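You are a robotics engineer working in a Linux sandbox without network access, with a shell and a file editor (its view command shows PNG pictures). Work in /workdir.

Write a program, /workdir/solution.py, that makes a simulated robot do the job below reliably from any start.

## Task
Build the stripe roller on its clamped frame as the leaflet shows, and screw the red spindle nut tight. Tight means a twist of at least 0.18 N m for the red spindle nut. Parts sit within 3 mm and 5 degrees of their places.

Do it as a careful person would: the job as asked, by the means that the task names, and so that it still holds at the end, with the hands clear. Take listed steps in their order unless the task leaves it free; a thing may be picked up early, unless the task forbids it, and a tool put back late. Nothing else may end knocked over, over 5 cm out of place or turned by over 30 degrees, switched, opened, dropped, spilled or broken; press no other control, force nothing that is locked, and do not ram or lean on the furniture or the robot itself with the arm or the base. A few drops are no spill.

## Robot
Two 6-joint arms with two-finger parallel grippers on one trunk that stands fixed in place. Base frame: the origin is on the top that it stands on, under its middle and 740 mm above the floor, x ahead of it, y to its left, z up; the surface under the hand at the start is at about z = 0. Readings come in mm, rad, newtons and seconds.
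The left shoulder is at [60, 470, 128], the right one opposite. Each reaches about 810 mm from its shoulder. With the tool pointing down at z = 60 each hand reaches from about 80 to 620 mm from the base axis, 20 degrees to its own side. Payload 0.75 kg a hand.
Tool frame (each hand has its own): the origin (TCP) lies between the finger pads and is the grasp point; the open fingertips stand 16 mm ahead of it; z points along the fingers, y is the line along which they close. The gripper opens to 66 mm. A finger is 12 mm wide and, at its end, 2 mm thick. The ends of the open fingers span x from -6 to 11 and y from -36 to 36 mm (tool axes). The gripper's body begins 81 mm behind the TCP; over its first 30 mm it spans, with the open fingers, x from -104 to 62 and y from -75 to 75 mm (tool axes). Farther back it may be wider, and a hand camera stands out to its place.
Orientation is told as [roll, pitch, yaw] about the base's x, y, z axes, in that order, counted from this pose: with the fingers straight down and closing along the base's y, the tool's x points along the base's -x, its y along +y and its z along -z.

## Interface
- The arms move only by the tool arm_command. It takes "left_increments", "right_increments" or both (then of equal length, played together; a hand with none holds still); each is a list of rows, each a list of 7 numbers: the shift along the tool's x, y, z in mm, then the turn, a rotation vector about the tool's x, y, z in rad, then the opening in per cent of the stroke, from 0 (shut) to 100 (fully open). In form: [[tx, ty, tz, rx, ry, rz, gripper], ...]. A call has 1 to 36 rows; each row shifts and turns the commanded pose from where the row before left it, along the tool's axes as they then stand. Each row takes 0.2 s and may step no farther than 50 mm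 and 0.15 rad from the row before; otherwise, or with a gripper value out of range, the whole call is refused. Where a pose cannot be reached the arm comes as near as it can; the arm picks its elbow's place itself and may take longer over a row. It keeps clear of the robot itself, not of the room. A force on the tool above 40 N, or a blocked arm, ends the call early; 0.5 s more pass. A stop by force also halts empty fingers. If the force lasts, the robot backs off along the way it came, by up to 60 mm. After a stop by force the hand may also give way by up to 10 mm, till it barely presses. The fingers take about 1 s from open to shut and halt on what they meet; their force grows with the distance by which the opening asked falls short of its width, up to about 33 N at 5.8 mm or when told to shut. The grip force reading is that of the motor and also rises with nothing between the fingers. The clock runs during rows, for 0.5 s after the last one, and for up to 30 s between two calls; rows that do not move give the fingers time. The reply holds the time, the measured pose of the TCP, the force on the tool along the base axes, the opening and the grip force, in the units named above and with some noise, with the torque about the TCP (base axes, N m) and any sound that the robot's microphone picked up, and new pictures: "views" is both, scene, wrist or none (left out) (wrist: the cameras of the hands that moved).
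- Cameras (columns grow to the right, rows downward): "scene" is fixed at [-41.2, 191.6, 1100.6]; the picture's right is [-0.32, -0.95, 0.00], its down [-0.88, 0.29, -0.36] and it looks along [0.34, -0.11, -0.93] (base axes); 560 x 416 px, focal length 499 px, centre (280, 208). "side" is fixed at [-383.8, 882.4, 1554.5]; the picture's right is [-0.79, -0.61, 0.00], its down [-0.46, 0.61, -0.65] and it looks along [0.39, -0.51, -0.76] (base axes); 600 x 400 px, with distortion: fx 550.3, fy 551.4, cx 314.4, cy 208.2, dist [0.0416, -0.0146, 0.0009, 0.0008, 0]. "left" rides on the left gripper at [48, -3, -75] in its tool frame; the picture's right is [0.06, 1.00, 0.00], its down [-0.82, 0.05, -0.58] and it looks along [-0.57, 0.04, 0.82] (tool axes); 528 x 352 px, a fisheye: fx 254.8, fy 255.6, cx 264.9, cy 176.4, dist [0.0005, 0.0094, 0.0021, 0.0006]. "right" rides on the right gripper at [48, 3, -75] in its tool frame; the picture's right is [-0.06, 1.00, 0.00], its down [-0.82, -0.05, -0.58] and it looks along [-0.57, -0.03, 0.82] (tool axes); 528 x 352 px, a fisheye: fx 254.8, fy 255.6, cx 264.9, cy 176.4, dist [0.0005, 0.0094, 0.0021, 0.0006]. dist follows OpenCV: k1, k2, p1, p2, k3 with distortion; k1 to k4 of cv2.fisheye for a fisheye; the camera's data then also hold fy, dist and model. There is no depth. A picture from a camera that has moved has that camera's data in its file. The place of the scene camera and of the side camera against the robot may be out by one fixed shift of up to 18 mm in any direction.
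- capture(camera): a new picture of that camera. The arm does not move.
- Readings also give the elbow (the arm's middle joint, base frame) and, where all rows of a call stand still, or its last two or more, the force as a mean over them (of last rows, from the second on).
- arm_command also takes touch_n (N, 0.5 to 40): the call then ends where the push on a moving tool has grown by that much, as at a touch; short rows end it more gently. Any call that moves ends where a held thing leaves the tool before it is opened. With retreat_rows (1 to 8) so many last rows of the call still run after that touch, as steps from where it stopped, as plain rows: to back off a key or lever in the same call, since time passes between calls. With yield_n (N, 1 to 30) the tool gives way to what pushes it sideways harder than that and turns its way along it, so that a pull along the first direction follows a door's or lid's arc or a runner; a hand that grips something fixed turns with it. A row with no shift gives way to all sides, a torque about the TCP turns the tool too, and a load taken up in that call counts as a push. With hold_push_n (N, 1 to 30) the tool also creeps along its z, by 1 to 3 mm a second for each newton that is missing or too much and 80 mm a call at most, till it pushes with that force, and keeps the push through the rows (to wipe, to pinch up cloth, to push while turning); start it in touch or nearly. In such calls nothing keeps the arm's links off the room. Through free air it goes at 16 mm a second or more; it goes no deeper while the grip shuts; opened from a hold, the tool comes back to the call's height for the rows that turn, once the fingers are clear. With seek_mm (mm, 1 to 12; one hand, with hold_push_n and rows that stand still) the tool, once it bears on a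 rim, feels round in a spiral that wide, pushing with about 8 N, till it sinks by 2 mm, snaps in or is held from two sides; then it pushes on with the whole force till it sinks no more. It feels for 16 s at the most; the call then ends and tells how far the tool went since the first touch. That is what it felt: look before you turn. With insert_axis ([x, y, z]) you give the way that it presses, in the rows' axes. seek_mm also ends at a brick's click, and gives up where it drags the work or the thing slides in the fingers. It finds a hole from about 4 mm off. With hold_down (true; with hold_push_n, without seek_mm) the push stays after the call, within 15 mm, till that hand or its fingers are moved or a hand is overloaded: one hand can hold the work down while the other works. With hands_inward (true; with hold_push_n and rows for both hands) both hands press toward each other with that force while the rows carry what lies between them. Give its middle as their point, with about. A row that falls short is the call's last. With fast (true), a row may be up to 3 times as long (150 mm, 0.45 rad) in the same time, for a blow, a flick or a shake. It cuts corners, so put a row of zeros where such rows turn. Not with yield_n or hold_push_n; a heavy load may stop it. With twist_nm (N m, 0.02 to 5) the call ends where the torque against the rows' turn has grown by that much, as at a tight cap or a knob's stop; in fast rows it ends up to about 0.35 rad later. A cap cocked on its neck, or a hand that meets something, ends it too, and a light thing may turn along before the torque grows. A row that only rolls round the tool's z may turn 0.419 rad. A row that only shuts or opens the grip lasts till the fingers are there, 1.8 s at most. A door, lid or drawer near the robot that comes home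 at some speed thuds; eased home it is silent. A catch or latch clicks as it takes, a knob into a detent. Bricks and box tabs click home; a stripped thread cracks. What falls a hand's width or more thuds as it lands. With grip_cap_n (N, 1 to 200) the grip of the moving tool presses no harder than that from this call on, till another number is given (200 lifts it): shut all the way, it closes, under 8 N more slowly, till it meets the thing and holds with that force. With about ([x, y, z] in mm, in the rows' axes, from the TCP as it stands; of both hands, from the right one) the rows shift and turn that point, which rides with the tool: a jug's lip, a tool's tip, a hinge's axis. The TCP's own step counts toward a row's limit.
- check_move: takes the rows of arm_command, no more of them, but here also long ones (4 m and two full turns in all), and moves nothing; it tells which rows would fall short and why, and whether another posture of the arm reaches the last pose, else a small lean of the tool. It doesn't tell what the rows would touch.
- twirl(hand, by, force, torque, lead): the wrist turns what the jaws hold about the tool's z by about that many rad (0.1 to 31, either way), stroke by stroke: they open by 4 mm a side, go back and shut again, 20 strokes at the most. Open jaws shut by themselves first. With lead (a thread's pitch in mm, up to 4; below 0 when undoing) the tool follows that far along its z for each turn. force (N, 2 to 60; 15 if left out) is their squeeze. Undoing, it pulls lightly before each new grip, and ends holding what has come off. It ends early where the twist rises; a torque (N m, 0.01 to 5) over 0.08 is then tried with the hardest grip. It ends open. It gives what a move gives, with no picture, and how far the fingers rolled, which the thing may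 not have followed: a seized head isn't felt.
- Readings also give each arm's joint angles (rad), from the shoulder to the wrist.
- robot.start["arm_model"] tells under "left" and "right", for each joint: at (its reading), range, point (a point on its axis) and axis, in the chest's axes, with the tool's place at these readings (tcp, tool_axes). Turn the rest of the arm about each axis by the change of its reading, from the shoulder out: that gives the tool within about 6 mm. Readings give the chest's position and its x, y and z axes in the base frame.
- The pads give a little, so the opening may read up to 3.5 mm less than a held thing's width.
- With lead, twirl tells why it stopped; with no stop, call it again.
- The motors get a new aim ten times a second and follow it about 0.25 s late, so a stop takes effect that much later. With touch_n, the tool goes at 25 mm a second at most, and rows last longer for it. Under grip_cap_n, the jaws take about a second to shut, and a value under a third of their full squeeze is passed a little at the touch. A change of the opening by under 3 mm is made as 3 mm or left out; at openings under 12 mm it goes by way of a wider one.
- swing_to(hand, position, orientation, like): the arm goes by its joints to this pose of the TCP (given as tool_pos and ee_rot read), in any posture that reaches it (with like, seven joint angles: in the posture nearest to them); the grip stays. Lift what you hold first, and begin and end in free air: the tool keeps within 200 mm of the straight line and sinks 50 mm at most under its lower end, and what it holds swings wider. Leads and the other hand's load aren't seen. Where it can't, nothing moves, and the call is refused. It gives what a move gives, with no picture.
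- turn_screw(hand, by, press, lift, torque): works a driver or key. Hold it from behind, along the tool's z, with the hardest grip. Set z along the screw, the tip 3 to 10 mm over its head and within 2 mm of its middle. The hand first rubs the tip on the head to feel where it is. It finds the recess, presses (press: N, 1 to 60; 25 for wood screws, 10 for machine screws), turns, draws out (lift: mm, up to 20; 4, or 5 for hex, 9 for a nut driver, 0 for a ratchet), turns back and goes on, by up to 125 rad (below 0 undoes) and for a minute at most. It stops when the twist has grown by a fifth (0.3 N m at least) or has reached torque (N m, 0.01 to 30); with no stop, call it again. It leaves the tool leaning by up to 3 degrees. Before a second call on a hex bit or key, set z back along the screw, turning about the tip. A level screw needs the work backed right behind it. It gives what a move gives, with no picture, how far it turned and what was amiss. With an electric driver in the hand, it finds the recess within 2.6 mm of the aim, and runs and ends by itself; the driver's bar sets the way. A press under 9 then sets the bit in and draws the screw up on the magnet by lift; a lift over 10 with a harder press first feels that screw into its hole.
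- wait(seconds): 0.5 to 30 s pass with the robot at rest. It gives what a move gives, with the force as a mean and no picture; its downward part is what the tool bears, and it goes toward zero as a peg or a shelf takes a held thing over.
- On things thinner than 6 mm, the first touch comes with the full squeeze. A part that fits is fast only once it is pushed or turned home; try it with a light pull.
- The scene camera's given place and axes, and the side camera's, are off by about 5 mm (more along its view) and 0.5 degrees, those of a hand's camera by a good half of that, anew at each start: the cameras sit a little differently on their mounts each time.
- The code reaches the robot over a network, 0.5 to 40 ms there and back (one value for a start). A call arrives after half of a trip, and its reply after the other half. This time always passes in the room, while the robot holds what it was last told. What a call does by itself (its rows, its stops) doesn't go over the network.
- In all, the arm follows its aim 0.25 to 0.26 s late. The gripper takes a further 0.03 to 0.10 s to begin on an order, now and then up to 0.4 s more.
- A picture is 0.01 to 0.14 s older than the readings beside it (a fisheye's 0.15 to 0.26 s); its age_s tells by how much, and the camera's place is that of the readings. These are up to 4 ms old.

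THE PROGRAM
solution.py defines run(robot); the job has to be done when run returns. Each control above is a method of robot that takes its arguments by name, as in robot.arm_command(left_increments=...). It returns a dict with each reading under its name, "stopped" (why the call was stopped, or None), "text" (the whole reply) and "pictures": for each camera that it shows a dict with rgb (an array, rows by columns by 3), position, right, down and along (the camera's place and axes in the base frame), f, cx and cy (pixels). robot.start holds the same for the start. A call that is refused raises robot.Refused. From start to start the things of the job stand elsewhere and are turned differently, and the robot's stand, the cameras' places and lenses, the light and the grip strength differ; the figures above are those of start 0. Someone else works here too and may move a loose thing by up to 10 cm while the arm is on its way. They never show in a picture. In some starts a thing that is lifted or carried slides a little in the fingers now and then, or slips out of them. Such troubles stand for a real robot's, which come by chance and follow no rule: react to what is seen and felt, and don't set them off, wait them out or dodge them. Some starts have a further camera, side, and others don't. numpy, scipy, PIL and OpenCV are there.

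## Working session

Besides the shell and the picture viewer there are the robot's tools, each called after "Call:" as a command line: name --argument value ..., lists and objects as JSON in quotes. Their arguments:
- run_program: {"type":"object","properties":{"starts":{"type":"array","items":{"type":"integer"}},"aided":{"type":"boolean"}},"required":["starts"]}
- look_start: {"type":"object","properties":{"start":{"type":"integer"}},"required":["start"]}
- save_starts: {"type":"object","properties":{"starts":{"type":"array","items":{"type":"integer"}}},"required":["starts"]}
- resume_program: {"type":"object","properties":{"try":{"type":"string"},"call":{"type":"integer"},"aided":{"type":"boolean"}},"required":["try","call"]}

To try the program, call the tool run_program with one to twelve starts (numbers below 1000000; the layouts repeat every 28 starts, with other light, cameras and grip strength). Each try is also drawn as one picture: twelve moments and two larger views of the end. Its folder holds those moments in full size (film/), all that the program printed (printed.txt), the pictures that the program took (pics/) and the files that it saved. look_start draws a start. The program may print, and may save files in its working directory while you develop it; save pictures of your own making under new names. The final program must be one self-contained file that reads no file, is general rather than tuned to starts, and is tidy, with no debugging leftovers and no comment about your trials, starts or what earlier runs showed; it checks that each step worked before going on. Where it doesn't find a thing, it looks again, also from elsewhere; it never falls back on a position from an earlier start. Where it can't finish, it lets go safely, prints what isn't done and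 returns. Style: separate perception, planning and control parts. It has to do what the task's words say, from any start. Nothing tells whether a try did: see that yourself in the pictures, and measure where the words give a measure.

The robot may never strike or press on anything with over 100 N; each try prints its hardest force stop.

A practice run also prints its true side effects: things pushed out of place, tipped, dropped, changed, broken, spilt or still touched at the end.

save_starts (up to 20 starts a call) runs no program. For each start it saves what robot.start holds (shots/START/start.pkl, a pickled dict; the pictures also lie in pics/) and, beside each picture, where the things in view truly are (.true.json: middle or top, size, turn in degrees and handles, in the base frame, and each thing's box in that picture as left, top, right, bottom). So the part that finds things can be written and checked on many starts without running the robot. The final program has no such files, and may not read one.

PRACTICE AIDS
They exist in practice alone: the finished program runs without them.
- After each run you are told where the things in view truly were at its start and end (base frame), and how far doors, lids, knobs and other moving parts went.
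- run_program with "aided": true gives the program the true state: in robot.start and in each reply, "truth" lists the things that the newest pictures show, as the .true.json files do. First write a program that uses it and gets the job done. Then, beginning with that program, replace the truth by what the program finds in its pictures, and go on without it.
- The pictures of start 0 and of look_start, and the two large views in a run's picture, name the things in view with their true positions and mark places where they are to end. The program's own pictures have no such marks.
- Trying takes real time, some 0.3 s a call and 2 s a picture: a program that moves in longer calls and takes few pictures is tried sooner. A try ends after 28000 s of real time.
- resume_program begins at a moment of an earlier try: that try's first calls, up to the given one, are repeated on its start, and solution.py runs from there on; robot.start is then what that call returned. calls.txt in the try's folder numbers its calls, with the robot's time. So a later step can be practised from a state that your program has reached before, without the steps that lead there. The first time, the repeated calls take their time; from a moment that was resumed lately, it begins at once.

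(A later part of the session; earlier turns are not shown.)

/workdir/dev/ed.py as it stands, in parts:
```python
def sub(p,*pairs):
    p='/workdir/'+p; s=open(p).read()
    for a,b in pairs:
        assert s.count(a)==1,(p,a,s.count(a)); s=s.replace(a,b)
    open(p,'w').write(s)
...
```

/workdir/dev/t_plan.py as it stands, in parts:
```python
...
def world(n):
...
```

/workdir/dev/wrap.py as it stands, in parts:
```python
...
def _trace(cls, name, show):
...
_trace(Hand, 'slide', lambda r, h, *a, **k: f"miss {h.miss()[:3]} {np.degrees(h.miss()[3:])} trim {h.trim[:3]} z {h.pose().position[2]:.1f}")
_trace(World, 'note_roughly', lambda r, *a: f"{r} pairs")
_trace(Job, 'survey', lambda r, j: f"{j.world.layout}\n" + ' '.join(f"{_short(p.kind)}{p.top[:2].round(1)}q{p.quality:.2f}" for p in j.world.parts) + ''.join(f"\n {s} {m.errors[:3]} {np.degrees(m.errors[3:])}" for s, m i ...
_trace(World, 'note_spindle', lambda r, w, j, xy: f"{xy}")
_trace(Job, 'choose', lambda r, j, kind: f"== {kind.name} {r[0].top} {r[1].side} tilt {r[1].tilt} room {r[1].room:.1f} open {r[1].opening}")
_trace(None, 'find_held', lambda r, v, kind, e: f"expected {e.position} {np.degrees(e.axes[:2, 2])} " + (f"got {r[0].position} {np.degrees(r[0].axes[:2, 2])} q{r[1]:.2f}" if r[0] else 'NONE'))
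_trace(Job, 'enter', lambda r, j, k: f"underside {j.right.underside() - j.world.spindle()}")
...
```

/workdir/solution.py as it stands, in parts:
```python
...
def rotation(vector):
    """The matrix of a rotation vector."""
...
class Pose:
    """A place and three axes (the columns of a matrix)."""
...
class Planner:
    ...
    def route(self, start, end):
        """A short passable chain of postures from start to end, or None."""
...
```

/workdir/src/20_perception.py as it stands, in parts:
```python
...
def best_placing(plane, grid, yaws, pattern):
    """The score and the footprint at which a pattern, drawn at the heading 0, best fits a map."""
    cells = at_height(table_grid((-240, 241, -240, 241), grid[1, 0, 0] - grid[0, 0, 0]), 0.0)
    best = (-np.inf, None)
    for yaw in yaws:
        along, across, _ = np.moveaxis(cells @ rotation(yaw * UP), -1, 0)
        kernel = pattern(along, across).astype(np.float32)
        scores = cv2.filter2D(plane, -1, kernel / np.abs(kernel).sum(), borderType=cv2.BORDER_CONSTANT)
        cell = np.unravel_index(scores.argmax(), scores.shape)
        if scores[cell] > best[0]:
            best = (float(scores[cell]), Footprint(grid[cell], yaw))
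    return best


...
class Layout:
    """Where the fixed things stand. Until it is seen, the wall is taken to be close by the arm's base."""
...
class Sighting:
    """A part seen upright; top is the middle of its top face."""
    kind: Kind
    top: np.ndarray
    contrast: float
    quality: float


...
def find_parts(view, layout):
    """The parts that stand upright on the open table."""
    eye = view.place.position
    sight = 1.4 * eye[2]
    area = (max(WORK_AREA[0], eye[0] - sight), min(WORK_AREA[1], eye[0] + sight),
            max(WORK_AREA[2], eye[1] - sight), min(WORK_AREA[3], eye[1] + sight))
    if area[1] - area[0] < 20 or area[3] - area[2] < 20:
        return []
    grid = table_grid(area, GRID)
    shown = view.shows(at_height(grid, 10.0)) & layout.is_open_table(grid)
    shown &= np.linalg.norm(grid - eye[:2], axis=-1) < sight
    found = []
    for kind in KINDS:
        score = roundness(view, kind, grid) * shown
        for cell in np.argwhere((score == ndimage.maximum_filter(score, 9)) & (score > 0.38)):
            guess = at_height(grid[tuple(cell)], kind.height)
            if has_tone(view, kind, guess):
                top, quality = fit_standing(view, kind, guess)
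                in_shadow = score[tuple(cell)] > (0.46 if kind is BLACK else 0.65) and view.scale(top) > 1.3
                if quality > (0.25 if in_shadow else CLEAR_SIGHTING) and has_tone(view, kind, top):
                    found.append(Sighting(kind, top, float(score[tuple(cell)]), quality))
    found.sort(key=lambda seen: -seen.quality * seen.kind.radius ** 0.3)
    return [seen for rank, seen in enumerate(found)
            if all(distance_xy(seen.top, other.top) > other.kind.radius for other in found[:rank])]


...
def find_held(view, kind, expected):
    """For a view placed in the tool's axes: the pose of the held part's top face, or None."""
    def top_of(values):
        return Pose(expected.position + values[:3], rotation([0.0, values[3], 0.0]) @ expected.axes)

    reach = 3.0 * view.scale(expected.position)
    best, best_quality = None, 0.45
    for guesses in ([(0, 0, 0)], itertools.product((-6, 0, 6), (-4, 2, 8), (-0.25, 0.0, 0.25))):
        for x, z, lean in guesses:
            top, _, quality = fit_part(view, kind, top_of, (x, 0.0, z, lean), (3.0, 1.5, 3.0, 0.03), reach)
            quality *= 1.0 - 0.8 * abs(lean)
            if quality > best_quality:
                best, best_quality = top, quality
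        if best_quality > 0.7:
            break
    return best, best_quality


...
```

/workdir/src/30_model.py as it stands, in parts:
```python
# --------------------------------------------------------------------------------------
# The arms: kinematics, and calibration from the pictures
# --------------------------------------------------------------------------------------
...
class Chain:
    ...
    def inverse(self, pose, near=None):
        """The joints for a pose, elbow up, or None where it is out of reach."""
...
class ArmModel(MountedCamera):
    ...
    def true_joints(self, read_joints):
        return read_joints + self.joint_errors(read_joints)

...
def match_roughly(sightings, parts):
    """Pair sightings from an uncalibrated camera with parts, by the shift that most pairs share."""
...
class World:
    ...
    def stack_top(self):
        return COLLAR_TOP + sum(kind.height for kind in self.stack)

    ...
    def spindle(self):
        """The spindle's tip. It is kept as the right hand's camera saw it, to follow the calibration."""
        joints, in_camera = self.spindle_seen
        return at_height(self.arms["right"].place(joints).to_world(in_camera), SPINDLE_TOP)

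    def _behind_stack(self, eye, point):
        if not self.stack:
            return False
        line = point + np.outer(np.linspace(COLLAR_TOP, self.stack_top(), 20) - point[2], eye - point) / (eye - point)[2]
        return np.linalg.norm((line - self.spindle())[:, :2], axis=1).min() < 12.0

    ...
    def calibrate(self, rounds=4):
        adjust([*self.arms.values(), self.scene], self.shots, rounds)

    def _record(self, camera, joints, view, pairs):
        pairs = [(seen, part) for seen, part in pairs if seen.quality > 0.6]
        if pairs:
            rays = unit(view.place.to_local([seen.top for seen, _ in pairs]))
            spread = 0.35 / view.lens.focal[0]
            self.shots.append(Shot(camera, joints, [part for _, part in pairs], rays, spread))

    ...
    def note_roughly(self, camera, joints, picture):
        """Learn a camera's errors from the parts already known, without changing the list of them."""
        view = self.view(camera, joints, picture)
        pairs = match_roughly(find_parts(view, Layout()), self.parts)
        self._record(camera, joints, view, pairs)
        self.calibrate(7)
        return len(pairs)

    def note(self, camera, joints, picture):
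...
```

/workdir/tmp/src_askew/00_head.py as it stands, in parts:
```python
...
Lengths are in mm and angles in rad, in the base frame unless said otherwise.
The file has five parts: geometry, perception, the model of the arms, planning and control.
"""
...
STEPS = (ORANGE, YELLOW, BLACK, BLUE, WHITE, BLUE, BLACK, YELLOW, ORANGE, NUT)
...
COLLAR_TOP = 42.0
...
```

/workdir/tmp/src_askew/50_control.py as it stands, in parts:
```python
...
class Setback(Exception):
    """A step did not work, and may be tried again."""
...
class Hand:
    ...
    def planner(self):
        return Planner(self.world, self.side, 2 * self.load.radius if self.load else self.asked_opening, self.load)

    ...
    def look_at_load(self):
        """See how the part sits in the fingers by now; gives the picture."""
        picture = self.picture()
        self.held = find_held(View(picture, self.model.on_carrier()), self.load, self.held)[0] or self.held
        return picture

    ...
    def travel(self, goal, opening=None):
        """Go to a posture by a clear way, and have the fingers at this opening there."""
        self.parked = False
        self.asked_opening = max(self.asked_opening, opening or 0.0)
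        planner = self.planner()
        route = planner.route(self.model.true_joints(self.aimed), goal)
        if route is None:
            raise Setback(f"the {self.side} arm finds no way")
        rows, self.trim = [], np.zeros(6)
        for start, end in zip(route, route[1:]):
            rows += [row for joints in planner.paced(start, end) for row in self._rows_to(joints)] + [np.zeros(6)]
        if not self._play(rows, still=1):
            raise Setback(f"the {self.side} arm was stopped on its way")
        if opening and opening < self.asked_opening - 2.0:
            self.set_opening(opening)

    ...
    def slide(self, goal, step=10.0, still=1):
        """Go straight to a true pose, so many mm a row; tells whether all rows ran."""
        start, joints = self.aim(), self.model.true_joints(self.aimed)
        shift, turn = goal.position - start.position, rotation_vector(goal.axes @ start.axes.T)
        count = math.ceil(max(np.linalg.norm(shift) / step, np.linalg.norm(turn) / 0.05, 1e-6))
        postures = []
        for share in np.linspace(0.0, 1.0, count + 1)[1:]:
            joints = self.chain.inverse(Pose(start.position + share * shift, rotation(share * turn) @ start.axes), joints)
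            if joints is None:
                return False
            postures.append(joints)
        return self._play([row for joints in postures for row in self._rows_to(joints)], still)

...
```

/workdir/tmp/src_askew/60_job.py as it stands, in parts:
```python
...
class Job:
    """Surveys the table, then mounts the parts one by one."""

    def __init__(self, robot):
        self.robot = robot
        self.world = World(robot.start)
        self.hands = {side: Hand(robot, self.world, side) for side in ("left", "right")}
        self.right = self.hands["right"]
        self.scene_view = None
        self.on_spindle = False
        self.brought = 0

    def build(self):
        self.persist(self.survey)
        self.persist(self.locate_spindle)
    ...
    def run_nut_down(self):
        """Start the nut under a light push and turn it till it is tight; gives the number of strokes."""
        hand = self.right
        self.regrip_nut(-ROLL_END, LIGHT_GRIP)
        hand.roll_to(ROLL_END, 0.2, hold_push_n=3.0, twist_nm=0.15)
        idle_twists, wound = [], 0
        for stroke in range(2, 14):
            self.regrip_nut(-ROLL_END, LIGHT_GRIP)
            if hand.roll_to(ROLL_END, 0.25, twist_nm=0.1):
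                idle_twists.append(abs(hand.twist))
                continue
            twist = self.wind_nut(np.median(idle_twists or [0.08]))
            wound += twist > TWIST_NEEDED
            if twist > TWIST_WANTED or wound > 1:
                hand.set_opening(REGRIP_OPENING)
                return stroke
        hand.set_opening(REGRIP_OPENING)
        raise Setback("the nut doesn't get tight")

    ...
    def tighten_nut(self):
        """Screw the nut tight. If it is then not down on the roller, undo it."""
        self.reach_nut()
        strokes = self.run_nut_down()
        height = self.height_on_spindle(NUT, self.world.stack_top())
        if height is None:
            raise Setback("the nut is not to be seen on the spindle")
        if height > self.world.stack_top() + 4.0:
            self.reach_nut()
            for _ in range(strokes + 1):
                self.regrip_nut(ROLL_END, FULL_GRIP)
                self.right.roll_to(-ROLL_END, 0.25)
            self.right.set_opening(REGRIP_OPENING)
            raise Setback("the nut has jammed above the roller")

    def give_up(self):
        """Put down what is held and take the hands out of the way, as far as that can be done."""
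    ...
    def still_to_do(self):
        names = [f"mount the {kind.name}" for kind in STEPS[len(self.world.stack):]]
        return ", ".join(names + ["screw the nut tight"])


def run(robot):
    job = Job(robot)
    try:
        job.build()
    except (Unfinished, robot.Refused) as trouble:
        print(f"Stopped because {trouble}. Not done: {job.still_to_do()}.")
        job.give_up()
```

```bash
cd /workdir; python3 - <<'E'
import sys; sys.path.insert(0,'dev')
from ed import *
sub('src/00_head.py',
('The file has five parts: geometry, perception, the model of the arms, planning and control.',
 'The parts of the file: geometry, perception, the model of the arms and of the table, planning,\ncontrol, and the job that uses them.'))
sub('src/20_perception.py',
('    contrast: float\n',''),
('Sighting(kind, top, float(score[tuple(cell)]), quality)','Sighting(kind, top, quality)'),
('    return best, best_quality\n','    return best\n'))
sub('src/30_model.py',
('# The arms: kinematics, and calibration from the pictures',"# The model: the arms' kinematics, their calibration from the pictures, and what stands where"),
('''        pairs = match_roughly(find_parts(view, Layout()), self.parts)
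        self._record(camera, joints, view, pairs)
        self.calibrate(7)
        return len(pairs)
''','''        self._record(camera, joints, view, match_roughly(find_parts(view, Layout()), self.parts))
        self.calibrate(7)
'''),
('''        line = point + np.outer(np.linspace(COLLAR_TOP, self.stack_top(), 20) - point[2], eye - point) / (eye - point)[2]
''','''        rises = np.linspace(COLLAR_TOP, self.stack_top(), 20) - point[2]
        line = point + np.outer(rises, eye - point) / (eye - point)[2]
'''))
sub('src/50_control.py',
('self.load, self.held)[0] or self.held','self.load, self.held) or self.held'),
('''        route = planner.route(self.model.true_joints(self.aimed), goal)
''','''        route = None if goal is None else planner.route(self.model.true_joints(self.aimed), goal)
'''),
('''            joints = self.chain.inverse(Pose(start.position + share * shift, rotation(share * turn) @ start.axes), joints)
''','''            pose = Pose(start.position + share * shift, rotation(share * turn) @ start.axes)
            joints = self.chain.inverse(pose, joints)
'''))
sub('src/60_job.py',
('''    """Surveys the table, then mounts the parts one by one."""
''','''    """Surveys the table, mounts the parts one by one and screws the nut tight.

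    brought counts how often the part now due has been brought to the spindle.
    """
'''),
('''        self.brought = 0

    def build''','''        self.brought = 0
        self.nut_twist = None

    def build'''),
('''turn it till it is tight; gives the number of strokes."""''','''turn it till it is tight; gives the strokes and the twist."""'''),
('                return stroke\n','                return stroke, twist\n'),
('        strokes = self.run_nut_down()\n','        strokes, twist = self.run_nut_down()\n'),
('''            raise Setback("the nut has jammed above the roller")
''','''            raise Setback("the nut has jammed above the roller")
        self.nut_twist = twist
'''),
('''        names = [f"mount the {kind.name}" for kind in STEPS[len(self.world.stack):]]
        return ", ".join(names + ["screw the nut tight"])
''','''        if self.nut_twist is not None:
            return "take the hands clear"
        steps = [f"mount the {kind.name}" for kind in STEPS[len(self.world.stack):]]
        return ", ".join(steps + ["screw the nut tight"])
'''),
('''        job.build()
    except''','''        job.build()
        print(f"The roller is built, and its nut is tightened to {job.nut_twist:.2f} N m.")
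    except'''))
sub('dev/wrap.py',
('''_trace(World, 'note_roughly', lambda r, *a: f"{r} pairs")\n''',''),
('''f"got {r[0].position} {np.degrees(r[0].axes[:2, 2])} q{r[1]:.2f}" if r[0] else''','''f"got {r.position} {np.degrees(r.axes[:2, 2])} q0.99" if r else'''))
E
python3 dev/build.py dev/wrap.py; timeout 500 python3 dev/dry2.py 3 1 0.02 2>&1 | tail -8;  timeout 500 python3 dev/dry2.py 11 2 0.02 2>&1 | tail -8; python3 dev/build.py; python3 dev/unused.py; cat dev/dry2.py | head -70; cp solution.py tmp/sol_024.py; cp -r src tmp/src_024; md5sum solution.py
```

```text
orange[279.  27.]q1.00 yellow[323. -48.]q1.00 black[ 130. -351.]q1.00 blue[ 199. -116.]q1.00 white[ 403. -276.]q1.00 blue[ 210. -344.]q1.00 black[122. -28.]q1.00 yellow[460.  20.]q1.00 orange[ 328. -441.]q1.00 red[ 229. -428.]q1.00
CRASH rkdir/solution.py", line 1991, in run |     _plain_run(log) |     ~~~~~~~~~~^^^^^ |   File "/workdir/solution.py", line 1924, in run |     job.build() |     ~~~~~~~~~^^ |   File "/workdir/solution.py", line 1547, in build |     self.persist(self.mount, kind) |     ~~~~~~~~~~~~^^^^^^^^^^^^^^^^^^ |   File "/workdir/solution.py", line 1554, in persist |     return step(*arguments) |   File "/workdir/solution.py", line 1821, in mount |     self.enter(kind) |     ~~~~~~~~~~^^^^^^ |   File "/workdir/solution.py", line 1961, in g |     r = f(*a, **k) |   File "/workdir/solution.py", line 1757, in enter |     if hand.held.axes[2, 2] > -math.cos(MOST_LEAN): |        ^^^^^^^^^^^^^^ | AttributeError: 'tuple' object has no attribute 'axes' | 

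real 8 cpu 9
t 62.899999999999984
orange[203.  33.]q1.00 yellow[347. -46.]q1.00 black[ 353. -274.]q1.00 blue[172. -84.]q1.00 white[  67. -157.]q1.00 blue[ 154. -334.]q1.00 black[296. 179.]q1.00 yellow[ 339. -143.]q1.00 orange[ 313. -431.]q1.00 red[ 228. -360.]q1.00
CRASH lear_around_spindle) |     ~~~~~~~~~~~~^^^^^^^^^^^^^^^^^^^^^^^^^^^ |   File "/workdir/solution.py", line 1554, in persist |     return step(*arguments) |   File "/workdir/solution.py", line 1723, in clear_around_spindle |     self.free_hands() |     ~~~~~~~~~~~~~~~^^ |   File "/workdir/solution.py", line 1712, in free_hands |     self.set_aside(hand) |     ~~~~~~~~~~~~~~^^^^^^ |   File "/workdir/solution.py", line 1700, in set_aside |     goal = hand.holding(at_height(part.top, -1.0), setting.axes) |   File "/workdir/solution.py", line 1415, in holding |     axes = turn_between(axes @ self.held.axes[:, 2], UP) @ axes |                                ^^^^^^^^^^^^^^ | AttributeError: 'tuple' object has no attribute 'axes' | 

real 20 cpu 20
t 66.39999999999999
never read: {'run': [1921]}
longest line 120 over 120: [] lines 1928
# dry run against a kinematic fake (start pictures only) to catch programming errors
import sys,pickle,numpy as np,importlib.util,os
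os.makedirs("/workdir/tmp/d"+sys.argv[1],exist_ok=True); os.chdir("/workdir/tmp/d"+sys.argv[1])
spec=importlib.util.spec_from_file_location('sol','/workdir/solution.py'); S=importlib.util.module_from_spec(spec); sys.modules['sol']=S; spec.loader.exec_module(S)
class Fake:
    class Refused(Exception): pass
    def __init__(s,n):
        s.start=pickle.load(open(f'/workdir/shots/{n}/start.pkl','rb')); s.last={k:v for k,v in s.start.items() if k not in('arm_model','pictures')}
        s.ch={h:S.Chain(s.start['arm_model'][h]) for h in('left','right')}
    def capture(s,camera): return {'pictures':{camera:s.start['pictures'][camera]}}
    def arm_command(s,**kw):
        r=dict(s.last)
        for h in s.ch:
            if h+'_increments' in kw:
                rows=kw[h+'_increments']; assert 1<=len(rows)<=36
                p=S.read_pose(r,h); q=np.array(r[h+'_joint angles'])[S.MOVING_JOINTS]
                for row in rows:
                    assert np.linalg.norm(row[:3])<=50 and (np.linalg.norm(row[3:6])<=.15 or (not any(row[:5]) and abs(row[5])<.419)) and 0<=row[6]<=100,row
                    p=p.carrying(S.Pose(np.array(row[:3]),S.rotation(row[3:6]))); q=s.ch[h].inverse(p,q)
                    assert np.all(q>s.ch[h].low) and np.all(q<s.ch[h].high),q
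                r[h+'_tool_pos']=p.position.round(1).tolist(); r[h+'_ee_rot']=S.Rotation.from_matrix(p.axes@S.POINTING_DOWN).as_euler('xyz').tolist()
                r[h+'_joint angles']=np.insert(q,2,0).tolist(); r[h+'_opening']=rows[-1][6]*.66; r['t']+=.2*len(rows)+.5
        s.last=r; return r
import random
random.seed(int(sys.argv[2])); P=float(sys.argv[3]); note0=S.World.note
import json
T=[t for t in json.load(open(f'/workdir/shots/{sys.argv[1]}/pics/000_scene.true.json'))['things']]
def note(w,c,j,p):
    if not w.looks: w.parts=[S.Part(k,S.at_height(t['centre'],k.height),quality=1) for t in T for k in S.KINDS if k.name==t['name']]
    w.looks+=1
    for k in S.KINDS:
        if w.surplus(k)<0 and c is w.scene and not any(h.load is k for h in J[0].hands.values()): w.parts.append(S.Part(k,S.at_height([200,-50],k.height),quality=1))
    return [(p,p) for p in w.parts]
J=[]; i0=S.Job.__init__
def init(s,r): i0(s,r); J.append(s)
S.Job.__init__=init
S.World.note=note; S.World.note_roughly=lambda *a:0; S.World.calibrate=lambda *a:0
S.fit_standing=lambda v,k,g:(g,1); S.find_spindle=lambda v,g:g; S.find_held=lambda v,k,e:(e,1)
S.find_on_spindle=lambda v,k,xy,h:(h[0]+(20 if random.random()<3*P else 0),1. if J[0].brought or k is S.NUT else 0)
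S.Hand.grips=lambda s,k:random.random()>P
rt=S.Hand.roll_to
def roll_to(s,roll,step,**o):
    r=rt(s,roll,step,**o); return r and not ('twist_nm' in o and random.random()<.3)
S.Hand.roll_to=roll_to; r0=S.Hand.roll
def roll(s,a,*x,**o):
    r=r0(s,a,*x,**o)
    if abs(a)<.1: s.twist=.5
    return r
S.Hand.roll=roll; S.Hand.miss=lambda s:np.zeros(6)
f=Fake(int(sys.argv[1])); S.run(f); print('t',f.last['t'])
667c031b36c6ddf8adf09b5c861f8db7  solution.py
```

```bash
cd /workdir; sed -i 's/S.find_held=lambda v,k,e:(e,1)/S.find_held=lambda v,k,e:e/' dev/dry2.py; (timeout 500 python3 dev/dry2.py 3 1 0.02 2>&1 | tail -5) & (timeout 500 python3 dev/dry2.py 11 2 0.03 2>&1 | tail -6); wait; md5sum solution.py
```

```text
Trying again: the wide yellow ring slipped out of the fingers
Trying again: the wide yellow ring slipped out of the fingers
The roller is built, and its nut is tightened to 0.42 N m.
t 435.59999999999934
Trying again: the wide yellow ring slipped out of the fingers
Trying again: the fingers missed the short black spacer
Trying again: the wide yellow ring slipped out of the fingers
Trying again: the fingers missed the orange end disc
The roller is built, and its nut is tightened to 0.49 N m.
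t 570.5999999999987
667c031b36c6ddf8adf09b5c861f8db7  solution.py
```

Call:
run_program --starts '[124,125,126,127,128,129,130,131,132,133,134,135]'

```text
start 124: the program ran to its end; ended at 622 s after 333 calls; force stops 0; side effects: none; picture: runs/024_start124/film.png
truly, at the start (base frame, mm): orange end disc middle [284.0, -24.0, 5.0], turned 22.0 degrees; wide yellow ring middle [411.0, -55.0, 13.0], turned -97.0 degrees; short black spacer middle [167.0, -366.0, 5.0], turned -12.0 degrees; narrow blue ring middle [409.0, 48.0, 7.0], turned 55.0 degrees; long white spacer middle [320.0, -92.0, 10.0], turned 104.0 degrees; narrow blue ring middle [264.0, 51.0, 7.0], turned 174.0 degrees; short black spacer middle [98.0, -45.0, 5.0], turned 51.0 degrees; wide yellow ring middle [432.0, -221.0, 13.0], turned -138.0 degrees; orange end disc middle [203.0, -205.0, 5.0], turned -76.0 degrees; red spindle nut middle [219.0, -282.0, 8.0], turned -137.0 degrees; stencil frame middle [313.0, 460.0, 22.0], turned -90.0 degrees; blue clamp bar middle [227.0, 460.0, 6.0], turned -90.0 degrees; blank stencil middle [432.0, 460.0, 8.0], turned -89.0 degrees; letter stencil middle [435.0, 529.0, 8.0], turned -92.0 degrees; letter stencil middle [435.0, 391.0, 8.0], turned -88.0 degrees; letter stencil middle [432.0, 598.0, 8.0], turned -88.0 degrees
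truly, at the end (base frame, mm): orange end disc middle [325.0, -175.0, 175.0], turned 5.0 degrees; wide yellow ring middle [325.0, -175.0, 65.0], turned -99.0 degrees; short black spacer middle [325.0, -175.0, 139.0], turned -7.0 degrees; narrow blue ring middle [326.0, -175.0, 127.0], turned -8.0 degrees; long white spacer middle [325.0, -175.0, 111.0], turned 92.0 degrees; narrow blue ring middle [325.0, -175.0, 94.0], turned 152.0 degrees; short black spacer middle [325.0, -175.0, 83.0], turned 95.0 degrees; wide yellow ring middle [326.0, -175.0, 157.0], turned -34.0 degrees; orange end disc middle [325.0, -175.0, 47.0], turned -87.0 degrees; red spindle nut middle [325.0, -175.0, 188.0], turned -14.0 degrees; stencil frame middle [313.0, 460.0, 22.0], turned -90.0 degrees; blue clamp bar middle [227.0, 460.0, 6.0], turned -90.0 degrees; blank stencil middle [432.0, 460.0, 8.0], turned -89.0 degrees; letter stencil middle [435.0, 529.0, 8.0], turned -92.0 degrees; letter stencil middle [435.0, 391.0, 8.0], turned -88.0 degrees; letter stencil middle [432.0, 598.0, 8.0], turned -88.0 degrees
Trying again: the narrow blue ring is not where it was
The roller is built, and its nut is tightened to 0.43 N m.

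start 125: the program ran to its end; ended at 637 s after 341 calls; force stops 0; side effects: none; picture: runs/024_start125/film.png
truly, at the start (base frame, mm): orange end disc middle [428.0, -12.0, 5.0], turned 176.0 degrees; wide yellow ring middle [437.0, 146.0, 13.0], turned -123.0 degrees; short black spacer middle [154.0, -303.0, 5.0], turned 135.0 degrees; narrow blue ring middle [323.0, -2.0, 7.0], turned -46.0 degrees; long white spacer middle [189.0, -241.0, 10.0], turned -135.0 degrees; narrow blue ring middle [229.0, -103.0, 7.0], turned 34.0 degrees; short black spacer middle [115.0, 15.0, 5.0], turned 178.0 degrees; wide yellow ring middle [75.0, -163.0, 13.0], turned 2.0 degrees; orange end disc middle [373.0, -448.0, 5.0], turned 5.0 degrees; red spindle nut middle [414.0, -270.0, 8.0], turned -41.0 degrees; stencil frame middle [313.0, 510.0, 22.0], turned -90.0 degrees; blue clamp bar middle [227.0, 510.0, 6.0], turned -90.0 degrees; blank stencil middle [432.0, 510.0, 8.0], turned -89.0 degrees; letter stencil middle [435.0, 441.0, 8.0], turned -88.0 degrees; letter stencil middle [432.0, 372.0, 8.0], turned -92.0 degrees; letter stencil middle [435.0, 579.0, 8.0], turned -92.0 degrees
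truly, at the end (base frame, mm): orange end disc middle [325.0, -125.0, 175.0], turned 178.0 degrees; wide yellow ring middle [325.0, -125.0, 157.0], turned 165.0 degrees; short black spacer middle [325.0, -125.0, 139.0], turned 128.0 degrees; narrow blue ring middle [325.0, -125.0, 94.0], turned -52.0 degrees; long white spacer middle [325.0, -125.0, 111.0], turned -142.0 degrees; narrow blue ring middle [325.0, -125.0, 127.0], turned -48.0 degrees; short black spacer middle [325.0, -125.0, 83.0], turned -163.0 degrees; wide yellow ring middle [326.0, -125.0, 65.0], turned -28.0 degrees; orange end disc middle [325.0, -125.0, 47.0], turned 53.0 degrees; red spindle nut middle [325.0, -125.0, 188.0], turned 168.0 degrees; stencil frame middle [313.0, 510.0, 22.0], turned -90.0 degrees; blue clamp bar middle [227.0, 510.0, 6.0], turned -90.0 degrees; letter stencil middle [435.0, 441.0, 8.0], turned -88.0 degrees; blank stencil middle [432.0, 510.0, 8.0], turned -89.0 degrees; letter stencil middle [432.0, 372.0, 8.0], turned -92.0 degrees; letter stencil middle [435.0, 579.0, 8.0], turned -92.0 degrees
The roller is built, and its nut is tightened to 0.55 N m.

start 126: the program ran to its end; ended at 705 s after 365 calls; force stops 0; side effects: none; picture: runs/024_start126/film.png
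truly, at the start (base frame, mm): orange end disc middle [116.0, -120.0, 5.0], turned 156.0 degrees; wide yellow ring middle [322.0, 157.0, 13.0], turned 128.0 degrees; short black spacer middle [332.0, -361.0, 5.0], turned 174.0 degrees; narrow blue ring middle [380.0, -142.0, 7.0], turned 83.0 degrees; long white spacer middle [175.0, -203.0, 10.0], turned 21.0 degrees; narrow blue ring middle [369.0, 19.0, 7.0], turned -35.0 degrees; short black spacer middle [406.0, 132.0, 5.0], turned 68.0 degrees; wide yellow ring middle [275.0, 19.0, 13.0], turned -24.0 degrees; orange end disc middle [198.0, -346.0, 5.0], turned -62.0 degrees; red spindle nut middle [63.0, -230.0, 8.0], turned -123.0 degrees; stencil frame middle [263.0, 510.0, 22.0], turned -90.0 degrees; letter stencil middle [385.0, 441.0, 8.0], turned -88.0 degrees; blank stencil middle [382.0, 510.0, 8.0], turned -89.0 degrees; blue clamp bar middle [177.0, 510.0, 6.0], turned -90.0 degrees; letter stencil middle [382.0, 372.0, 8.0], turned -92.0 degrees; stencil leaflet middle [559.0, 510.0, 133.0], turned -90.0 degrees
truly, at the end (base frame, mm): orange end disc middle [275.0, -125.0, 47.0], turned 130.0 degrees; wide yellow ring middle [275.0, -125.0, 157.0], turned 141.0 degrees; short black spacer middle [275.0, -125.0, 139.0], turned -131.0 degrees; narrow blue ring middle [275.0, -125.0, 94.0], turned 18.0 degrees; long white spacer middle [275.0, -125.0, 111.0], turned -47.0 degrees; narrow blue ring middle [275.0, -125.0, 127.0], turned 115.0 degrees; short black spacer middle [275.0, -125.0, 83.0], turned 40.0 degrees; wide yellow ring middle [275.0, -125.0, 65.0], turned -42.0 degrees; orange end disc middle [275.0, -125.0, 175.0], turned -57.0 degrees; red spindle nut middle [275.0, -125.0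, 188.0], turned 25.0 degrees; stencil frame middle [263.0, 510.0, 22.0], turned -90.0 degrees; letter stencil middle [385.0, 441.0, 8.0], turned -88.0 degrees; blank stencil middle [382.0, 510.0, 8.0], turned -89.0 degrees; letter stencil middle [382.0, 372.0, 8.0], turned -92.0 degrees; blue clamp bar middle [177.0, 510.0, 6.0], turned -90.0 degrees; letter stencil middle [385.0, 579.0, 8.0], turned -92.0 degrees
Trying again: the wide yellow ring is not where it was
The roller is built, and its nut is tightened to 0.36 N m.

start 127: the program ran to its end; ended at 590 s after 319 calls; force stops 0; side effects: none; picture: runs/024_start127/film.png
truly, at the start (base frame, mm): orange end disc middle [161.0, 21.0, 5.0], turned 164.0 degrees; wide yellow ring middle [327.0, -70.0, 13.0], turned -156.0 degrees; short black spacer middle [450.0, -242.0, 5.0], turned -16.0 degrees; narrow blue ring middle [230.0, -208.0, 7.0], turned -28.0 degrees; long white spacer middle [422.0, -308.0, 10.0], turned -99.0 degrees; narrow blue ring middle [118.0, -128.0, 7.0], turned -158.0 degrees; short black spacer middle [398.0, 130.0, 5.0], turned 132.0 degrees; wide yellow ring middle [443.0, -53.0, 13.0], turned -129.0 degrees; orange end disc middle [199.0, -312.0, 5.0], turned -50.0 degrees; red spindle nut middle [351.0, 24.0, 8.0], turned 162.0 degrees; stencil frame middle [313.0, 460.0, 22.0], turned -90.0 degrees; blue clamp bar middle [227.0, 460.0, 6.0], turned -90.0 degrees; stripe roller leaflet middle [607.0, -276.0, 133.0], turned -90.0 degrees; blank stencil middle [432.0, 460.0, 8.0], turned -89.0 degrees; letter stencil middle [435.0, 529.0, 8.0], turned -92.0 degrees; letter stencil middle [435.0, 391.0, 8.0], turned -88.0 degrees
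truly, at the end (base frame, mm): orange end disc middle [325.0, -174.0, 47.0], turned 130.0 degrees; wide yellow ring middle [325.0, -175.0, 157.0], turned -165.0 degrees; short black spacer middle [325.0, -175.0, 83.0], turned -58.0 degrees; narrow blue ring middle [324.0, -175.0, 127.0], turned -147.0 degrees; long white spacer middle [325.0, -175.0, 111.0], turned -85.0 degrees; narrow blue ring middle [325.0, -175.0, 94.0], turned 171.0 degrees; short black spacer middle [325.0, -175.0, 139.0], turned 93.0 degrees; wide yellow ring middle [325.0, -175.0, 65.0], turned -121.0 degrees; orange end disc middle [325.0, -175.0, 175.0], turned -53.0 degrees; red spindle nut middle [325.0, -175.0, 188.0], turned -3.0 degrees; stencil frame middle [313.0, 460.0, 22.0], turned -90.0 degrees; blue clamp bar middle [227.0, 460.0, 6.0], turned -90.0 degrees; blank stencil middle [432.0, 460.0, 8.0], turned -89.0 degrees; letter stencil middle [435.0, 529.0, 8.0], turned -92.0 degrees; letter stencil middle [435.0, 391.0, 8.0], turned -88.0 degrees; letter stencil middle [432.0, 598.0, 8.0], turned -88.0 degrees
The roller is built, and its nut is tightened to 0.35 N m.

start 128: the program ran to its end; ended at 707 s after 364 calls; force stops 0; side effects: none; picture: runs/024_start128/film.png
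truly, at the start (base frame, mm): orange end disc middle [285.0, 108.0, 5.0], turned 158.0 degrees; wide yellow ring middle [287.0, 18.0, 13.0], turned 74.0 degrees; short black spacer middle [375.0, -52.0, 5.0], turned 9.0 degrees; narrow blue ring middle [92.0, -44.0, 7.0], turned -97.0 degrees; long white spacer middle [349.0, -171.0, 10.0], turned 168.0 degrees; narrow blue ring middle [148.0, 132.0, 7.0], turned -77.0 degrees; short black spacer middle [428.0, -16.0, 5.0], turned -104.0 degrees; wide yellow ring middle [399.0, -253.0, 13.0], turned -150.0 degrees; orange end disc middle [81.0, -319.0, 5.0], turned 177.0 degrees; red spindle nut middle [409.0, -158.0, 8.0], turned -153.0 degrees; stencil frame middle [263.0, 510.0, 22.0], turned -90.0 degrees; letter stencil middle [385.0, 441.0, 8.0], turned -88.0 degrees; blank stencil middle [382.0, 510.0, 8.0], turned -89.0 degrees; blue clamp bar middle [177.0, 510.0, 6.0], turned -90.0 degrees; letter stencil middle [382.0, 372.0, 8.0], turned -92.0 degrees; letter stencil middle [385.0, 579.0, 8.0], turned -92.0 degrees
truly, at the end (base frame, mm): orange end disc middle [275.0, -125.0, 47.0], turned 131.0 degrees; wide yellow ring middle [275.0, -125.0, 65.0], turned 66.0 degrees; short black spacer middle [275.0, -125.0, 83.0], turned 9.0 degrees; narrow blue ring middle [274.0, -125.0, 94.0], turned -35.0 degrees; long white spacer middle [275.0, -125.0, 111.0], turned -102.0 degrees; narrow blue ring middle [275.0, -125.0, 127.0], turned -101.0 degrees; short black spacer middle [275.0, -125.0, 139.0], turned -175.0 degrees; wide yellow ring middle [275.0, -125.0, 157.0], turned -155.0 degrees; orange end disc middle [275.0, -125.0, 175.0], turned 154.0 degrees; red spindle nut middle [275.0, -125.0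, 188.0], turned 18.0 degrees; stencil frame middle [263.0, 510.0, 22.0], turned -90.0 degrees; letter stencil middle [385.0, 441.0, 8.0], turned -88.0 degrees; blank stencil middle [382.0, 510.0, 8.0], turned -89.0 degrees; blue clamp bar middle [177.0, 510.0, 6.0], turned -90.0 degrees; letter stencil middle [382.0, 372.0, 8.0], turned -92.0 degrees; stencil leaflet middle [559.0, 510.0, 133.0], turned -90.0 degrees
Trying again: the narrow blue ring is not where it was
Trying again: the short black spacer is not where it was
The roller is built, and its nut is tightened to 0.34 N m.

start 129: the program ran to its end; ended at 683 s after 368 calls; force stops 0; side effects: none; picture: runs/024_start129/film.png
truly, at the start (base frame, mm): orange end disc middle [378.0, 143.0, 5.0], turned -22.0 degrees; wide yellow ring middle [277.0, 20.0, 13.0], turned 150.0 degrees; short black spacer middle [364.0, -429.0, 5.0], turned -113.0 degrees; narrow blue ring middle [151.0, -143.0, 7.0], turned 107.0 degrees; long white spacer middle [395.0, -35.0, 10.0], turned -144.0 degrees; narrow blue ring middle [408.0, 72.0, 7.0], turned -82.0 degrees; short black spacer middle [312.0, 119.0, 5.0], turned -71.0 degrees; wide yellow ring middle [184.0, -27.0, 13.0], turned 62.0 degrees; orange end disc middle [412.0, -125.0, 5.0], turned -114.0 degrees; red spindle nut middle [208.0, 94.0, 8.0], turned 54.0 degrees; letter stencil middle [435.0, 441.0, 8.0], turned -88.0 degrees; stencil leaflet middle [609.0, 510.0, 133.0], turned -90.0 degrees; blank stencil middle [432.0, 510.0, 8.0], turned -89.0 degrees; stencil frame middle [313.0, 510.0, 22.0], turned -90.0 degrees; letter stencil middle [432.0, 372.0, 8.0], turned -92.0 degrees; letter stencil middle [435.0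, 579.0, 8.0], turned -92.0 degrees
truly, at the end (base frame, mm): orange end disc middle [325.0, -125.0, 175.0], turned -100.0 degrees; wide yellow ring middle [325.0, -125.0, 65.0], turned 132.0 degrees; short black spacer middle [325.0, -125.0, 83.0], turned -55.0 degrees; narrow blue ring middle [325.0, -125.0, 94.0], turned 85.0 degrees; long white spacer middle [325.0, -125.0, 111.0], turned -143.0 degrees; narrow blue ring middle [325.0, -125.0, 127.0], turned -132.0 degrees; short black spacer middle [325.0, -125.0, 139.0], turned -53.0 degrees; wide yellow ring middle [325.0, -125.0, 157.0], turned 42.0 degrees; orange end disc middle [325.0, -125.0, 47.0], turned -113.0 degrees; red spindle nut middle [325.0, -125.0, 188.0], turned -41.0 degrees; stencil frame middle [313.0, 510.0, 22.0], turned -90.0 degrees; blue clamp bar middle [227.0, 510.0, 6.0], turned -90.0 degrees; blank stencil middle [432.0, 510.0, 8.0], turned -89.0 degrees; letter stencil middle [435.0, 441.0, 8.0], turned -88.0 degrees; letter stencil middle [432.0, 372.0, 8.0], turned -92.0 degrees; letter stencil middle [435.0, 579.0, 8.0], turned -92.0 degrees
The roller is built, and its nut is tightened to 0.41 N m.

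start 130: the program ran to its end; ended at 651 s after 349 calls; force stops 0; side effects: none; picture: runs/024_start130/film.png
truly, at the start (base frame, mm): orange end disc middle [227.0, -244.0, 5.0], turned -66.0 degrees; wide yellow ring middle [294.0, 20.0, 13.0], turned 171.0 degrees; short black spacer middle [152.0, -279.0, 5.0], turned -30.0 degrees; narrow blue ring middle [94.0, -202.0, 7.0], turned 4.0 degrees; long white spacer middle [383.0, 31.0, 10.0], turned 61.0 degrees; narrow blue ring middle [250.0, -136.0, 7.0], turned -180.0 degrees; short black spacer middle [401.0, -116.0, 5.0], turned -86.0 degrees; wide yellow ring middle [338.0, -72.0, 13.0], turned 72.0 degrees; orange end disc middle [217.0, -500.0, 5.0], turned -89.0 degrees; red spindle nut middle [419.0, -277.0, 8.0], turned 4.0 degrees; stencil frame middle [313.0, 460.0, 22.0], turned -90.0 degrees; blue clamp bar middle [227.0, 460.0, 6.0], turned -90.0 degrees; blank stencil middle [432.0, 460.0, 8.0], turned -89.0 degrees; letter stencil middle [435.0, 529.0, 8.0], turned -92.0 degrees; letter stencil middle [435.0, 391.0, 8.0], turned -88.0 degrees; letter stencil middle [432.0, 598.0, 8.0], turned -88.0 degrees
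truly, at the end (base frame, mm): orange end disc middle [325.0, -174.0, 47.0], turned -155.0 degrees; wide yellow ring middle [325.0, -174.0, 65.0], turned 152.0 degrees; short black spacer middle [325.0, -174.0, 83.0], turned -51.0 degrees; narrow blue ring middle [325.0, -175.0, 127.0], turned -31.0 degrees; long white spacer middle [325.0, -174.0, 111.0], turned 29.0 degrees; narrow blue ring middle [325.0, -175.0, 94.0], turned 170.0 degrees; short black spacer middle [325.0, -175.0, 139.0], turned -104.0 degrees; wide yellow ring middle [325.0, -175.0, 157.0], turned 65.0 degrees; orange end disc middle [325.0, -175.0, 175.0], turned -27.0 degrees; red spindle nut middle [325.0, -175.0, 188.0], turned -152.0 degrees; stencil frame middle [313.0, 460.0, 22.0], turned -90.0 degrees; blue clamp bar middle [227.0, 460.0, 6.0], turned -90.0 degrees; blank stencil middle [432.0, 460.0, 8.0], turned -89.0 degrees; letter stencil middle [435.0, 529.0, 8.0], turned -92.0 degrees; letter stencil middle [435.0, 391.0, 8.0], turned -88.0 degrees; letter stencil middle [432.0, 598.0, 8.0], turned -88.0 degrees
The roller is built, and its nut is tightened to 0.32 N m.

start 131: the program ran to its end; ended at 601 s after 315 calls; force stops 0; side effects: none; picture: runs/024_start131/film.png
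truly, at the start (base frame, mm): orange end disc middle [176.0, -76.0, 5.0], turned 49.0 degrees; wide yellow ring middle [341.0, -15.0, 13.0], turned 144.0 degrees; short black spacer middle [191.0, -303.0, 5.0], turned 35.0 degrees; narrow blue ring middle [440.0, -360.0, 7.0], turned 146.0 degrees; long white spacer middle [434.0, -250.0, 10.0], turned -42.0 degrees; narrow blue ring middle [226.0, -214.0, 7.0], turned 14.0 degrees; short black spacer middle [227.0, 60.0, 5.0], turned -99.0 degrees; wide yellow ring middle [333.0, -109.0, 13.0], turned -62.0 degrees; orange end disc middle [200.0, -388.0, 5.0], turned 125.0 degrees; red spindle nut middle [413.0, -460.0, 8.0], turned 140.0 degrees; letter stencil middle [435.0, 479.0, 8.0], turned -92.0 degrees; stencil leaflet middle [609.0, 410.0, 133.0], turned -90.0 degrees; blank stencil middle [432.0, 410.0, 8.0], turned -89.0 degrees; letter stencil middle [432.0, 548.0, 8.0], turned -88.0 degrees; stencil frame middle [313.0, 410.0, 22.0], turned -90.0 degrees; letter stencil middle [435.0, 341.0, 8.0], turned -88.0 degrees
truly, at the end (base frame, mm): orange end disc middle [325.0, -225.0, 47.0], turned 20.0 degrees; wide yellow ring middle [325.0, -225.0, 157.0], turned 128.0 degrees; short black spacer middle [325.0, -225.0, 83.0], turned 28.0 degrees; narrow blue ring middle [325.0, -224.0, 127.0], turned 132.0 degrees; long white spacer middle [325.0, -225.0, 111.0], turned 57.0 degrees; narrow blue ring middle [325.0, -224.0, 94.0], turned 31.0 degrees; short black spacer middle [325.0, -225.0, 139.0], turned -128.0 degrees; wide yellow ring middle [325.0, -225.0, 65.0], turned -73.0 degrees; orange end disc middle [325.0, -225.0, 175.0], turned -66.0 degrees; red spindle nut middle [325.0, -225.0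, 188.0], turned 52.0 degrees; stencil frame middle [313.0, 410.0, 22.0], turned -90.0 degrees; blue clamp bar middle [227.0, 410.0, 6.0], turned -90.0 degrees; letter stencil middle [435.0, 479.0, 8.0], turned -92.0 degrees; blank stencil middle [432.0, 410.0, 8.0], turned -89.0 degrees; letter stencil middle [432.0, 548.0, 8.0], turned -88.0 degrees; letter stencil middle [435.0, 341.0, 8.0], turned -88.0 degrees
Trying again: the orange end disc is not where it was
The roller is built, and its nut is tightened to 0.30 N m.

start 132: the program ran to its end; ended at 644 s after 336 calls; force stops 0; side effects: none; picture: runs/024_start132/film.png
truly, at the start (base frame, mm): orange end disc middle [480.0, -96.0, 5.0], turned -77.0 degrees; wide yellow ring middle [349.0, 55.0, 13.0], turned -147.0 degrees; short black spacer middle [230.0, -293.0, 5.0], turned 98.0 degrees; narrow blue ring middle [222.0, -78.0, 7.0], turned 44.0 degrees; long white spacer middle [338.0, -12.0, 10.0], turned 178.0 degrees; narrow blue ring middle [443.0, -190.0, 7.0], turned 5.0 degrees; short black spacer middle [233.0, 16.0, 5.0], turned -5.0 degrees; wide yellow ring middle [486.0, 76.0, 13.0], turned 67.0 degrees; orange end disc middle [234.0, -242.0, 5.0], turned 86.0 degrees; red spindle nut middle [231.0, -182.0, 8.0], turned 6.0 degrees; stencil frame middle [313.0, 510.0, 22.0], turned -90.0 degrees; blue clamp bar middle [227.0, 510.0, 6.0], turned -90.0 degrees; blank stencil middle [432.0, 510.0, 8.0], turned -89.0 degrees; letter stencil middle [435.0, 441.0, 8.0], turned -88.0 degrees; letter stencil middle [432.0, 372.0, 8.0], turned -92.0 degrees; letter stencil middle [435.0, 579.0, 8.0], turned -92.0 degrees
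truly, at the end (base frame, mm): orange end disc middle [325.0, -126.0, 47.0], turned 173.0 degrees; wide yellow ring middle [325.0, -125.0, 65.0], turned 151.0 degrees; short black spacer middle [325.0, -125.0, 139.0], turned 12.0 degrees; narrow blue ring middle [325.0, -125.0, 94.0], turned 30.0 degrees; long white spacer middle [325.0, -125.0, 111.0], turned 172.0 degrees; narrow blue ring middle [326.0, -125.0, 127.0], turned 12.0 degrees; short black spacer middle [325.0, -125.0, 83.0], turned -36.0 degrees; wide yellow ring middle [325.0, -125.0, 157.0], turned 88.0 degrees; orange end disc middle [325.0, -125.0, 175.0], turned -5.0 degrees; red spindle nut middle [325.0, -125.0, 188.0], turned 73.0 degrees; stencil frame middle [313.0, 510.0, 22.0], turned -90.0 degrees; blue clamp bar middle [227.0, 510.0, 6.0], turned -90.0 degrees; blank stencil middle [432.0, 510.0, 8.0], turned -89.0 degrees; letter stencil middle [435.0, 441.0, 8.0], turned -88.0 degrees; letter stencil middle [432.0, 372.0, 8.0], turned -92.0 degrees; letter stencil middle [435.0, 579.0, 8.0], turned -92.0 degrees
Trying again: the fingers missed the short black spacer
Trying again: the short black spacer is not where it was
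The roller is built, and its nut is tightened to 0.45 N m.

start 133: the program ran to its end; ended at 631 s after 343 calls; force stops 0; side effects: none; picture: runs/024_start133/film.png
truly, at the start (base frame, mm): orange end disc middle [87.0, -35.0, 5.0], turned 55.0 degrees; wide yellow ring middle [453.0, -201.0, 13.0], turned -155.0 degrees; short black spacer middle [261.0, -407.0, 5.0], turned 80.0 degrees; narrow blue ring middle [212.0, -341.0, 7.0], turned 158.0 degrees; long white spacer middle [289.0, 35.0, 10.0], turned 91.0 degrees; narrow blue ring middle [242.0, -544.0, 7.0], turned 26.0 degrees; short black spacer middle [234.0, -274.0, 5.0], turned -81.0 degrees; wide yellow ring middle [472.0, 81.0, 13.0], turned 90.0 degrees; orange end disc middle [391.0, -511.0, 5.0], turned 42.0 degrees; red spindle nut middle [343.0, -434.0, 8.0], turned 127.0 degrees; stencil leaflet middle [609.0, 460.0, 133.0], turned -90.0 degrees; blank stencil middle [432.0, 460.0, 8.0], turned -89.0 degrees; stencil frame middle [313.0, 460.0, 22.0], turned -90.0 degrees; letter stencil middle [435.0, 529.0, 8.0], turned -92.0 degrees; letter stencil middle [435.0, 391.0, 8.0], turned -88.0 degrees; letter stencil middle [432.0, 598.0, 8.0], turned -88.0 degrees
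truly, at the end (base frame, mm): orange end disc middle [326.0, -175.0, 175.0], turned 107.0 degrees; wide yellow ring middle [326.0, -175.0, 65.0], turned -165.0 degrees; short black spacer middle [325.0, -175.0, 139.0], turned -50.0 degrees; narrow blue ring middle [325.0, -175.0, 94.0], turned 117.0 degrees; long white spacer middle [325.0, -175.0, 111.0], turned 72.0 degrees; narrow blue ring middle [325.0, -175.0, 127.0], turned 80.0 degrees; short black spacer middle [326.0, -175.0, 83.0], turned 127.0 degrees; wide yellow ring middle [325.0, -175.0, 157.0], turned 43.0 degrees; orange end disc middle [325.0, -175.0, 47.0], turned 90.0 degrees; red spindle nut middle [325.0, -175.0, 188.0], turned 6.0 degrees; stencil frame middle [313.0, 460.0, 22.0], turned -90.0 degrees; blue clamp bar middle [227.0, 460.0, 6.0], turned -90.0 degrees; blank stencil middle [432.0, 460.0, 8.0], turned -89.0 degrees; letter stencil middle [435.0, 529.0, 8.0], turned -92.0 degrees; letter stencil middle [435.0, 391.0, 8.0], turned -88.0 degrees; letter stencil middle [432.0, 598.0, 8.0], turned -88.0 degrees
Trying again: the fingers missed the narrow blue ring
Trying again: the narrow blue ring is not where it was
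The roller is built, and its nut is tightened to 0.46 N m.

start 134: the program ran to its end; ended at 619 s after 340 calls; force stops 0; side effects: none; picture: runs/024_start134/film.png
truly, at the start (base frame, mm): orange end disc middle [215.0, -188.0, 5.0], turned -40.0 degrees; wide yellow ring middle [447.0, 112.0, 13.0], turned 41.0 degrees; short black spacer middle [275.0, -364.0, 5.0], turned -141.0 degrees; narrow blue ring middle [163.0, 24.0, 7.0], turned -108.0 degrees; long white spacer middle [120.0, -167.0, 10.0], turned 178.0 degrees; narrow blue ring middle [100.0, 111.0, 7.0], turned -126.0 degrees; short black spacer middle [229.0, -85.0, 5.0], turned 12.0 degrees; wide yellow ring middle [313.0, -13.0, 13.0], turned 78.0 degrees; orange end disc middle [423.0, -101.0, 5.0], turned 133.0 degrees; red spindle nut middle [210.0, -302.0, 8.0], turned 86.0 degrees; stencil frame middle [313.0, 510.0, 22.0], turned -90.0 degrees; blue clamp bar middle [227.0, 510.0, 6.0], turned -90.0 degrees; blank stencil middle [432.0, 510.0, 8.0], turned -89.0 degrees; letter stencil middle [435.0, 441.0, 8.0], turned -88.0 degrees; letter stencil middle [432.0, 372.0, 8.0], turned -92.0 degrees; letter stencil middle [435.0, 579.0, 8.0], turned -92.0 degrees
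truly, at the end (base frame, mm): orange end disc middle [325.0, -125.0, 47.0], turned -54.0 degrees; wide yellow ring middle [325.0, -125.0, 157.0], turned -1.0 degrees; short black spacer middle [325.0, -125.0, 139.0], turned -143.0 degrees; narrow blue ring middle [325.0, -125.0, 94.0], turned -136.0 degrees; long white spacer middle [325.0, -125.0, 111.0], turned 154.0 degrees; narrow blue ring middle [325.0, -125.0, 127.0], turned -22.0 degrees; short black spacer middle [325.0, -125.0, 83.0], turned 2.0 degrees; wide yellow ring middle [325.0, -125.0, 65.0], turned 68.0 degrees; orange end disc middle [325.0, -125.0, 175.0], turned 130.0 degrees; red spindle nut middle [325.0, -125.0, 188.0], turned -104.0 degrees; stencil frame middle [313.0, 510.0, 22.0], turned -90.0 degrees; blue clamp bar middle [227.0, 510.0, 6.0], turned -90.0 degrees; letter stencil middle [435.0, 441.0, 8.0], turned -88.0 degrees; blank stencil middle [432.0, 510.0, 8.0], turned -89.0 degrees; letter stencil middle [432.0, 372.0, 8.0], turned -92.0 degrees; letter stencil middle [435.0, 579.0, 8.0], turned -92.0 degrees
The roller is built, and its nut is tightened to 0.47 N m.

start 135: the program ran to its end; ended at 576 s after 316 calls; force stops 0; side effects: none; picture: runs/024_start135/film.png
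truly, at the start (base frame, mm): orange end disc middle [165.0, -283.0, 5.0], turned -33.0 degrees; wide yellow ring middle [357.0, -260.0, 13.0], turned -45.0 degrees; short black spacer middle [360.0, -429.0, 5.0], turned -155.0 degrees; narrow blue ring middle [275.0, -465.0, 7.0], turned -18.0 degrees; long white spacer middle [168.0, 92.0, 10.0], turned -14.0 degrees; narrow blue ring middle [132.0, -62.0, 7.0], turned 109.0 degrees; short black spacer middle [267.0, 10.0, 5.0], turned -67.0 degrees; wide yellow ring middle [340.0, -15.0, 13.0], turned 137.0 degrees; orange end disc middle [182.0, -190.0, 5.0], turned 24.0 degrees; red spindle nut middle [83.0, -333.0, 8.0], turned 112.0 degrees; stencil frame middle [263.0, 460.0, 22.0], turned -90.0 degrees; blank stencil middle [382.0, 460.0, 8.0], turned -89.0 degrees; letter stencil middle [385.0, 529.0, 8.0], turned -92.0 degrees; letter stencil middle [385.0, 391.0, 8.0], turned -88.0 degrees; blue clamp bar middle [177.0, 460.0, 6.0], turned -90.0 degrees; stencil leaflet middle [559.0, 460.0, 133.0], turned -90.0 degrees
truly, at the end (base frame, mm): orange end disc middle [275.0, -175.0, 47.0], turned -116.0 degrees; wide yellow ring middle [275.0, -175.0, 157.0], turned -36.0 degrees; short black spacer middle [276.0, -175.0, 83.0], turned -111.0 degrees; narrow blue ring middle [275.0, -175.0, 127.0], turned 85.0 degrees; long white spacer middle [275.0, -175.0, 111.0], turned -40.0 degrees; narrow blue ring middle [275.0, -175.0, 94.0], turned 85.0 degrees; short black spacer middle [275.0, -175.0, 139.0], turned -80.0 degrees; wide yellow ring middle [276.0, -175.0, 65.0], turned 133.0 degrees; orange end disc middle [275.0, -176.0, 175.0], turned -79.0 degrees; red spindle nut middle [275.0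, -175.0, 188.0], turned -42.0 degrees; stencil frame middle [263.0, 460.0, 22.0], turned -90.0 degrees; blank stencil middle [382.0, 460.0, 8.0], turned -89.0 degrees; letter stencil middle [385.0, 529.0, 8.0], turned -92.0 degrees; letter stencil middle [385.0, 391.0, 8.0], turned -88.0 degrees; blue clamp bar middle [177.0, 460.0, 6.0], turned -90.0 degrees; stencil leaflet middle [559.0, 460.0, 133.0], turned -90.0 degrees
The roller is built, and its nut is tightened to 0.39 N m.
```

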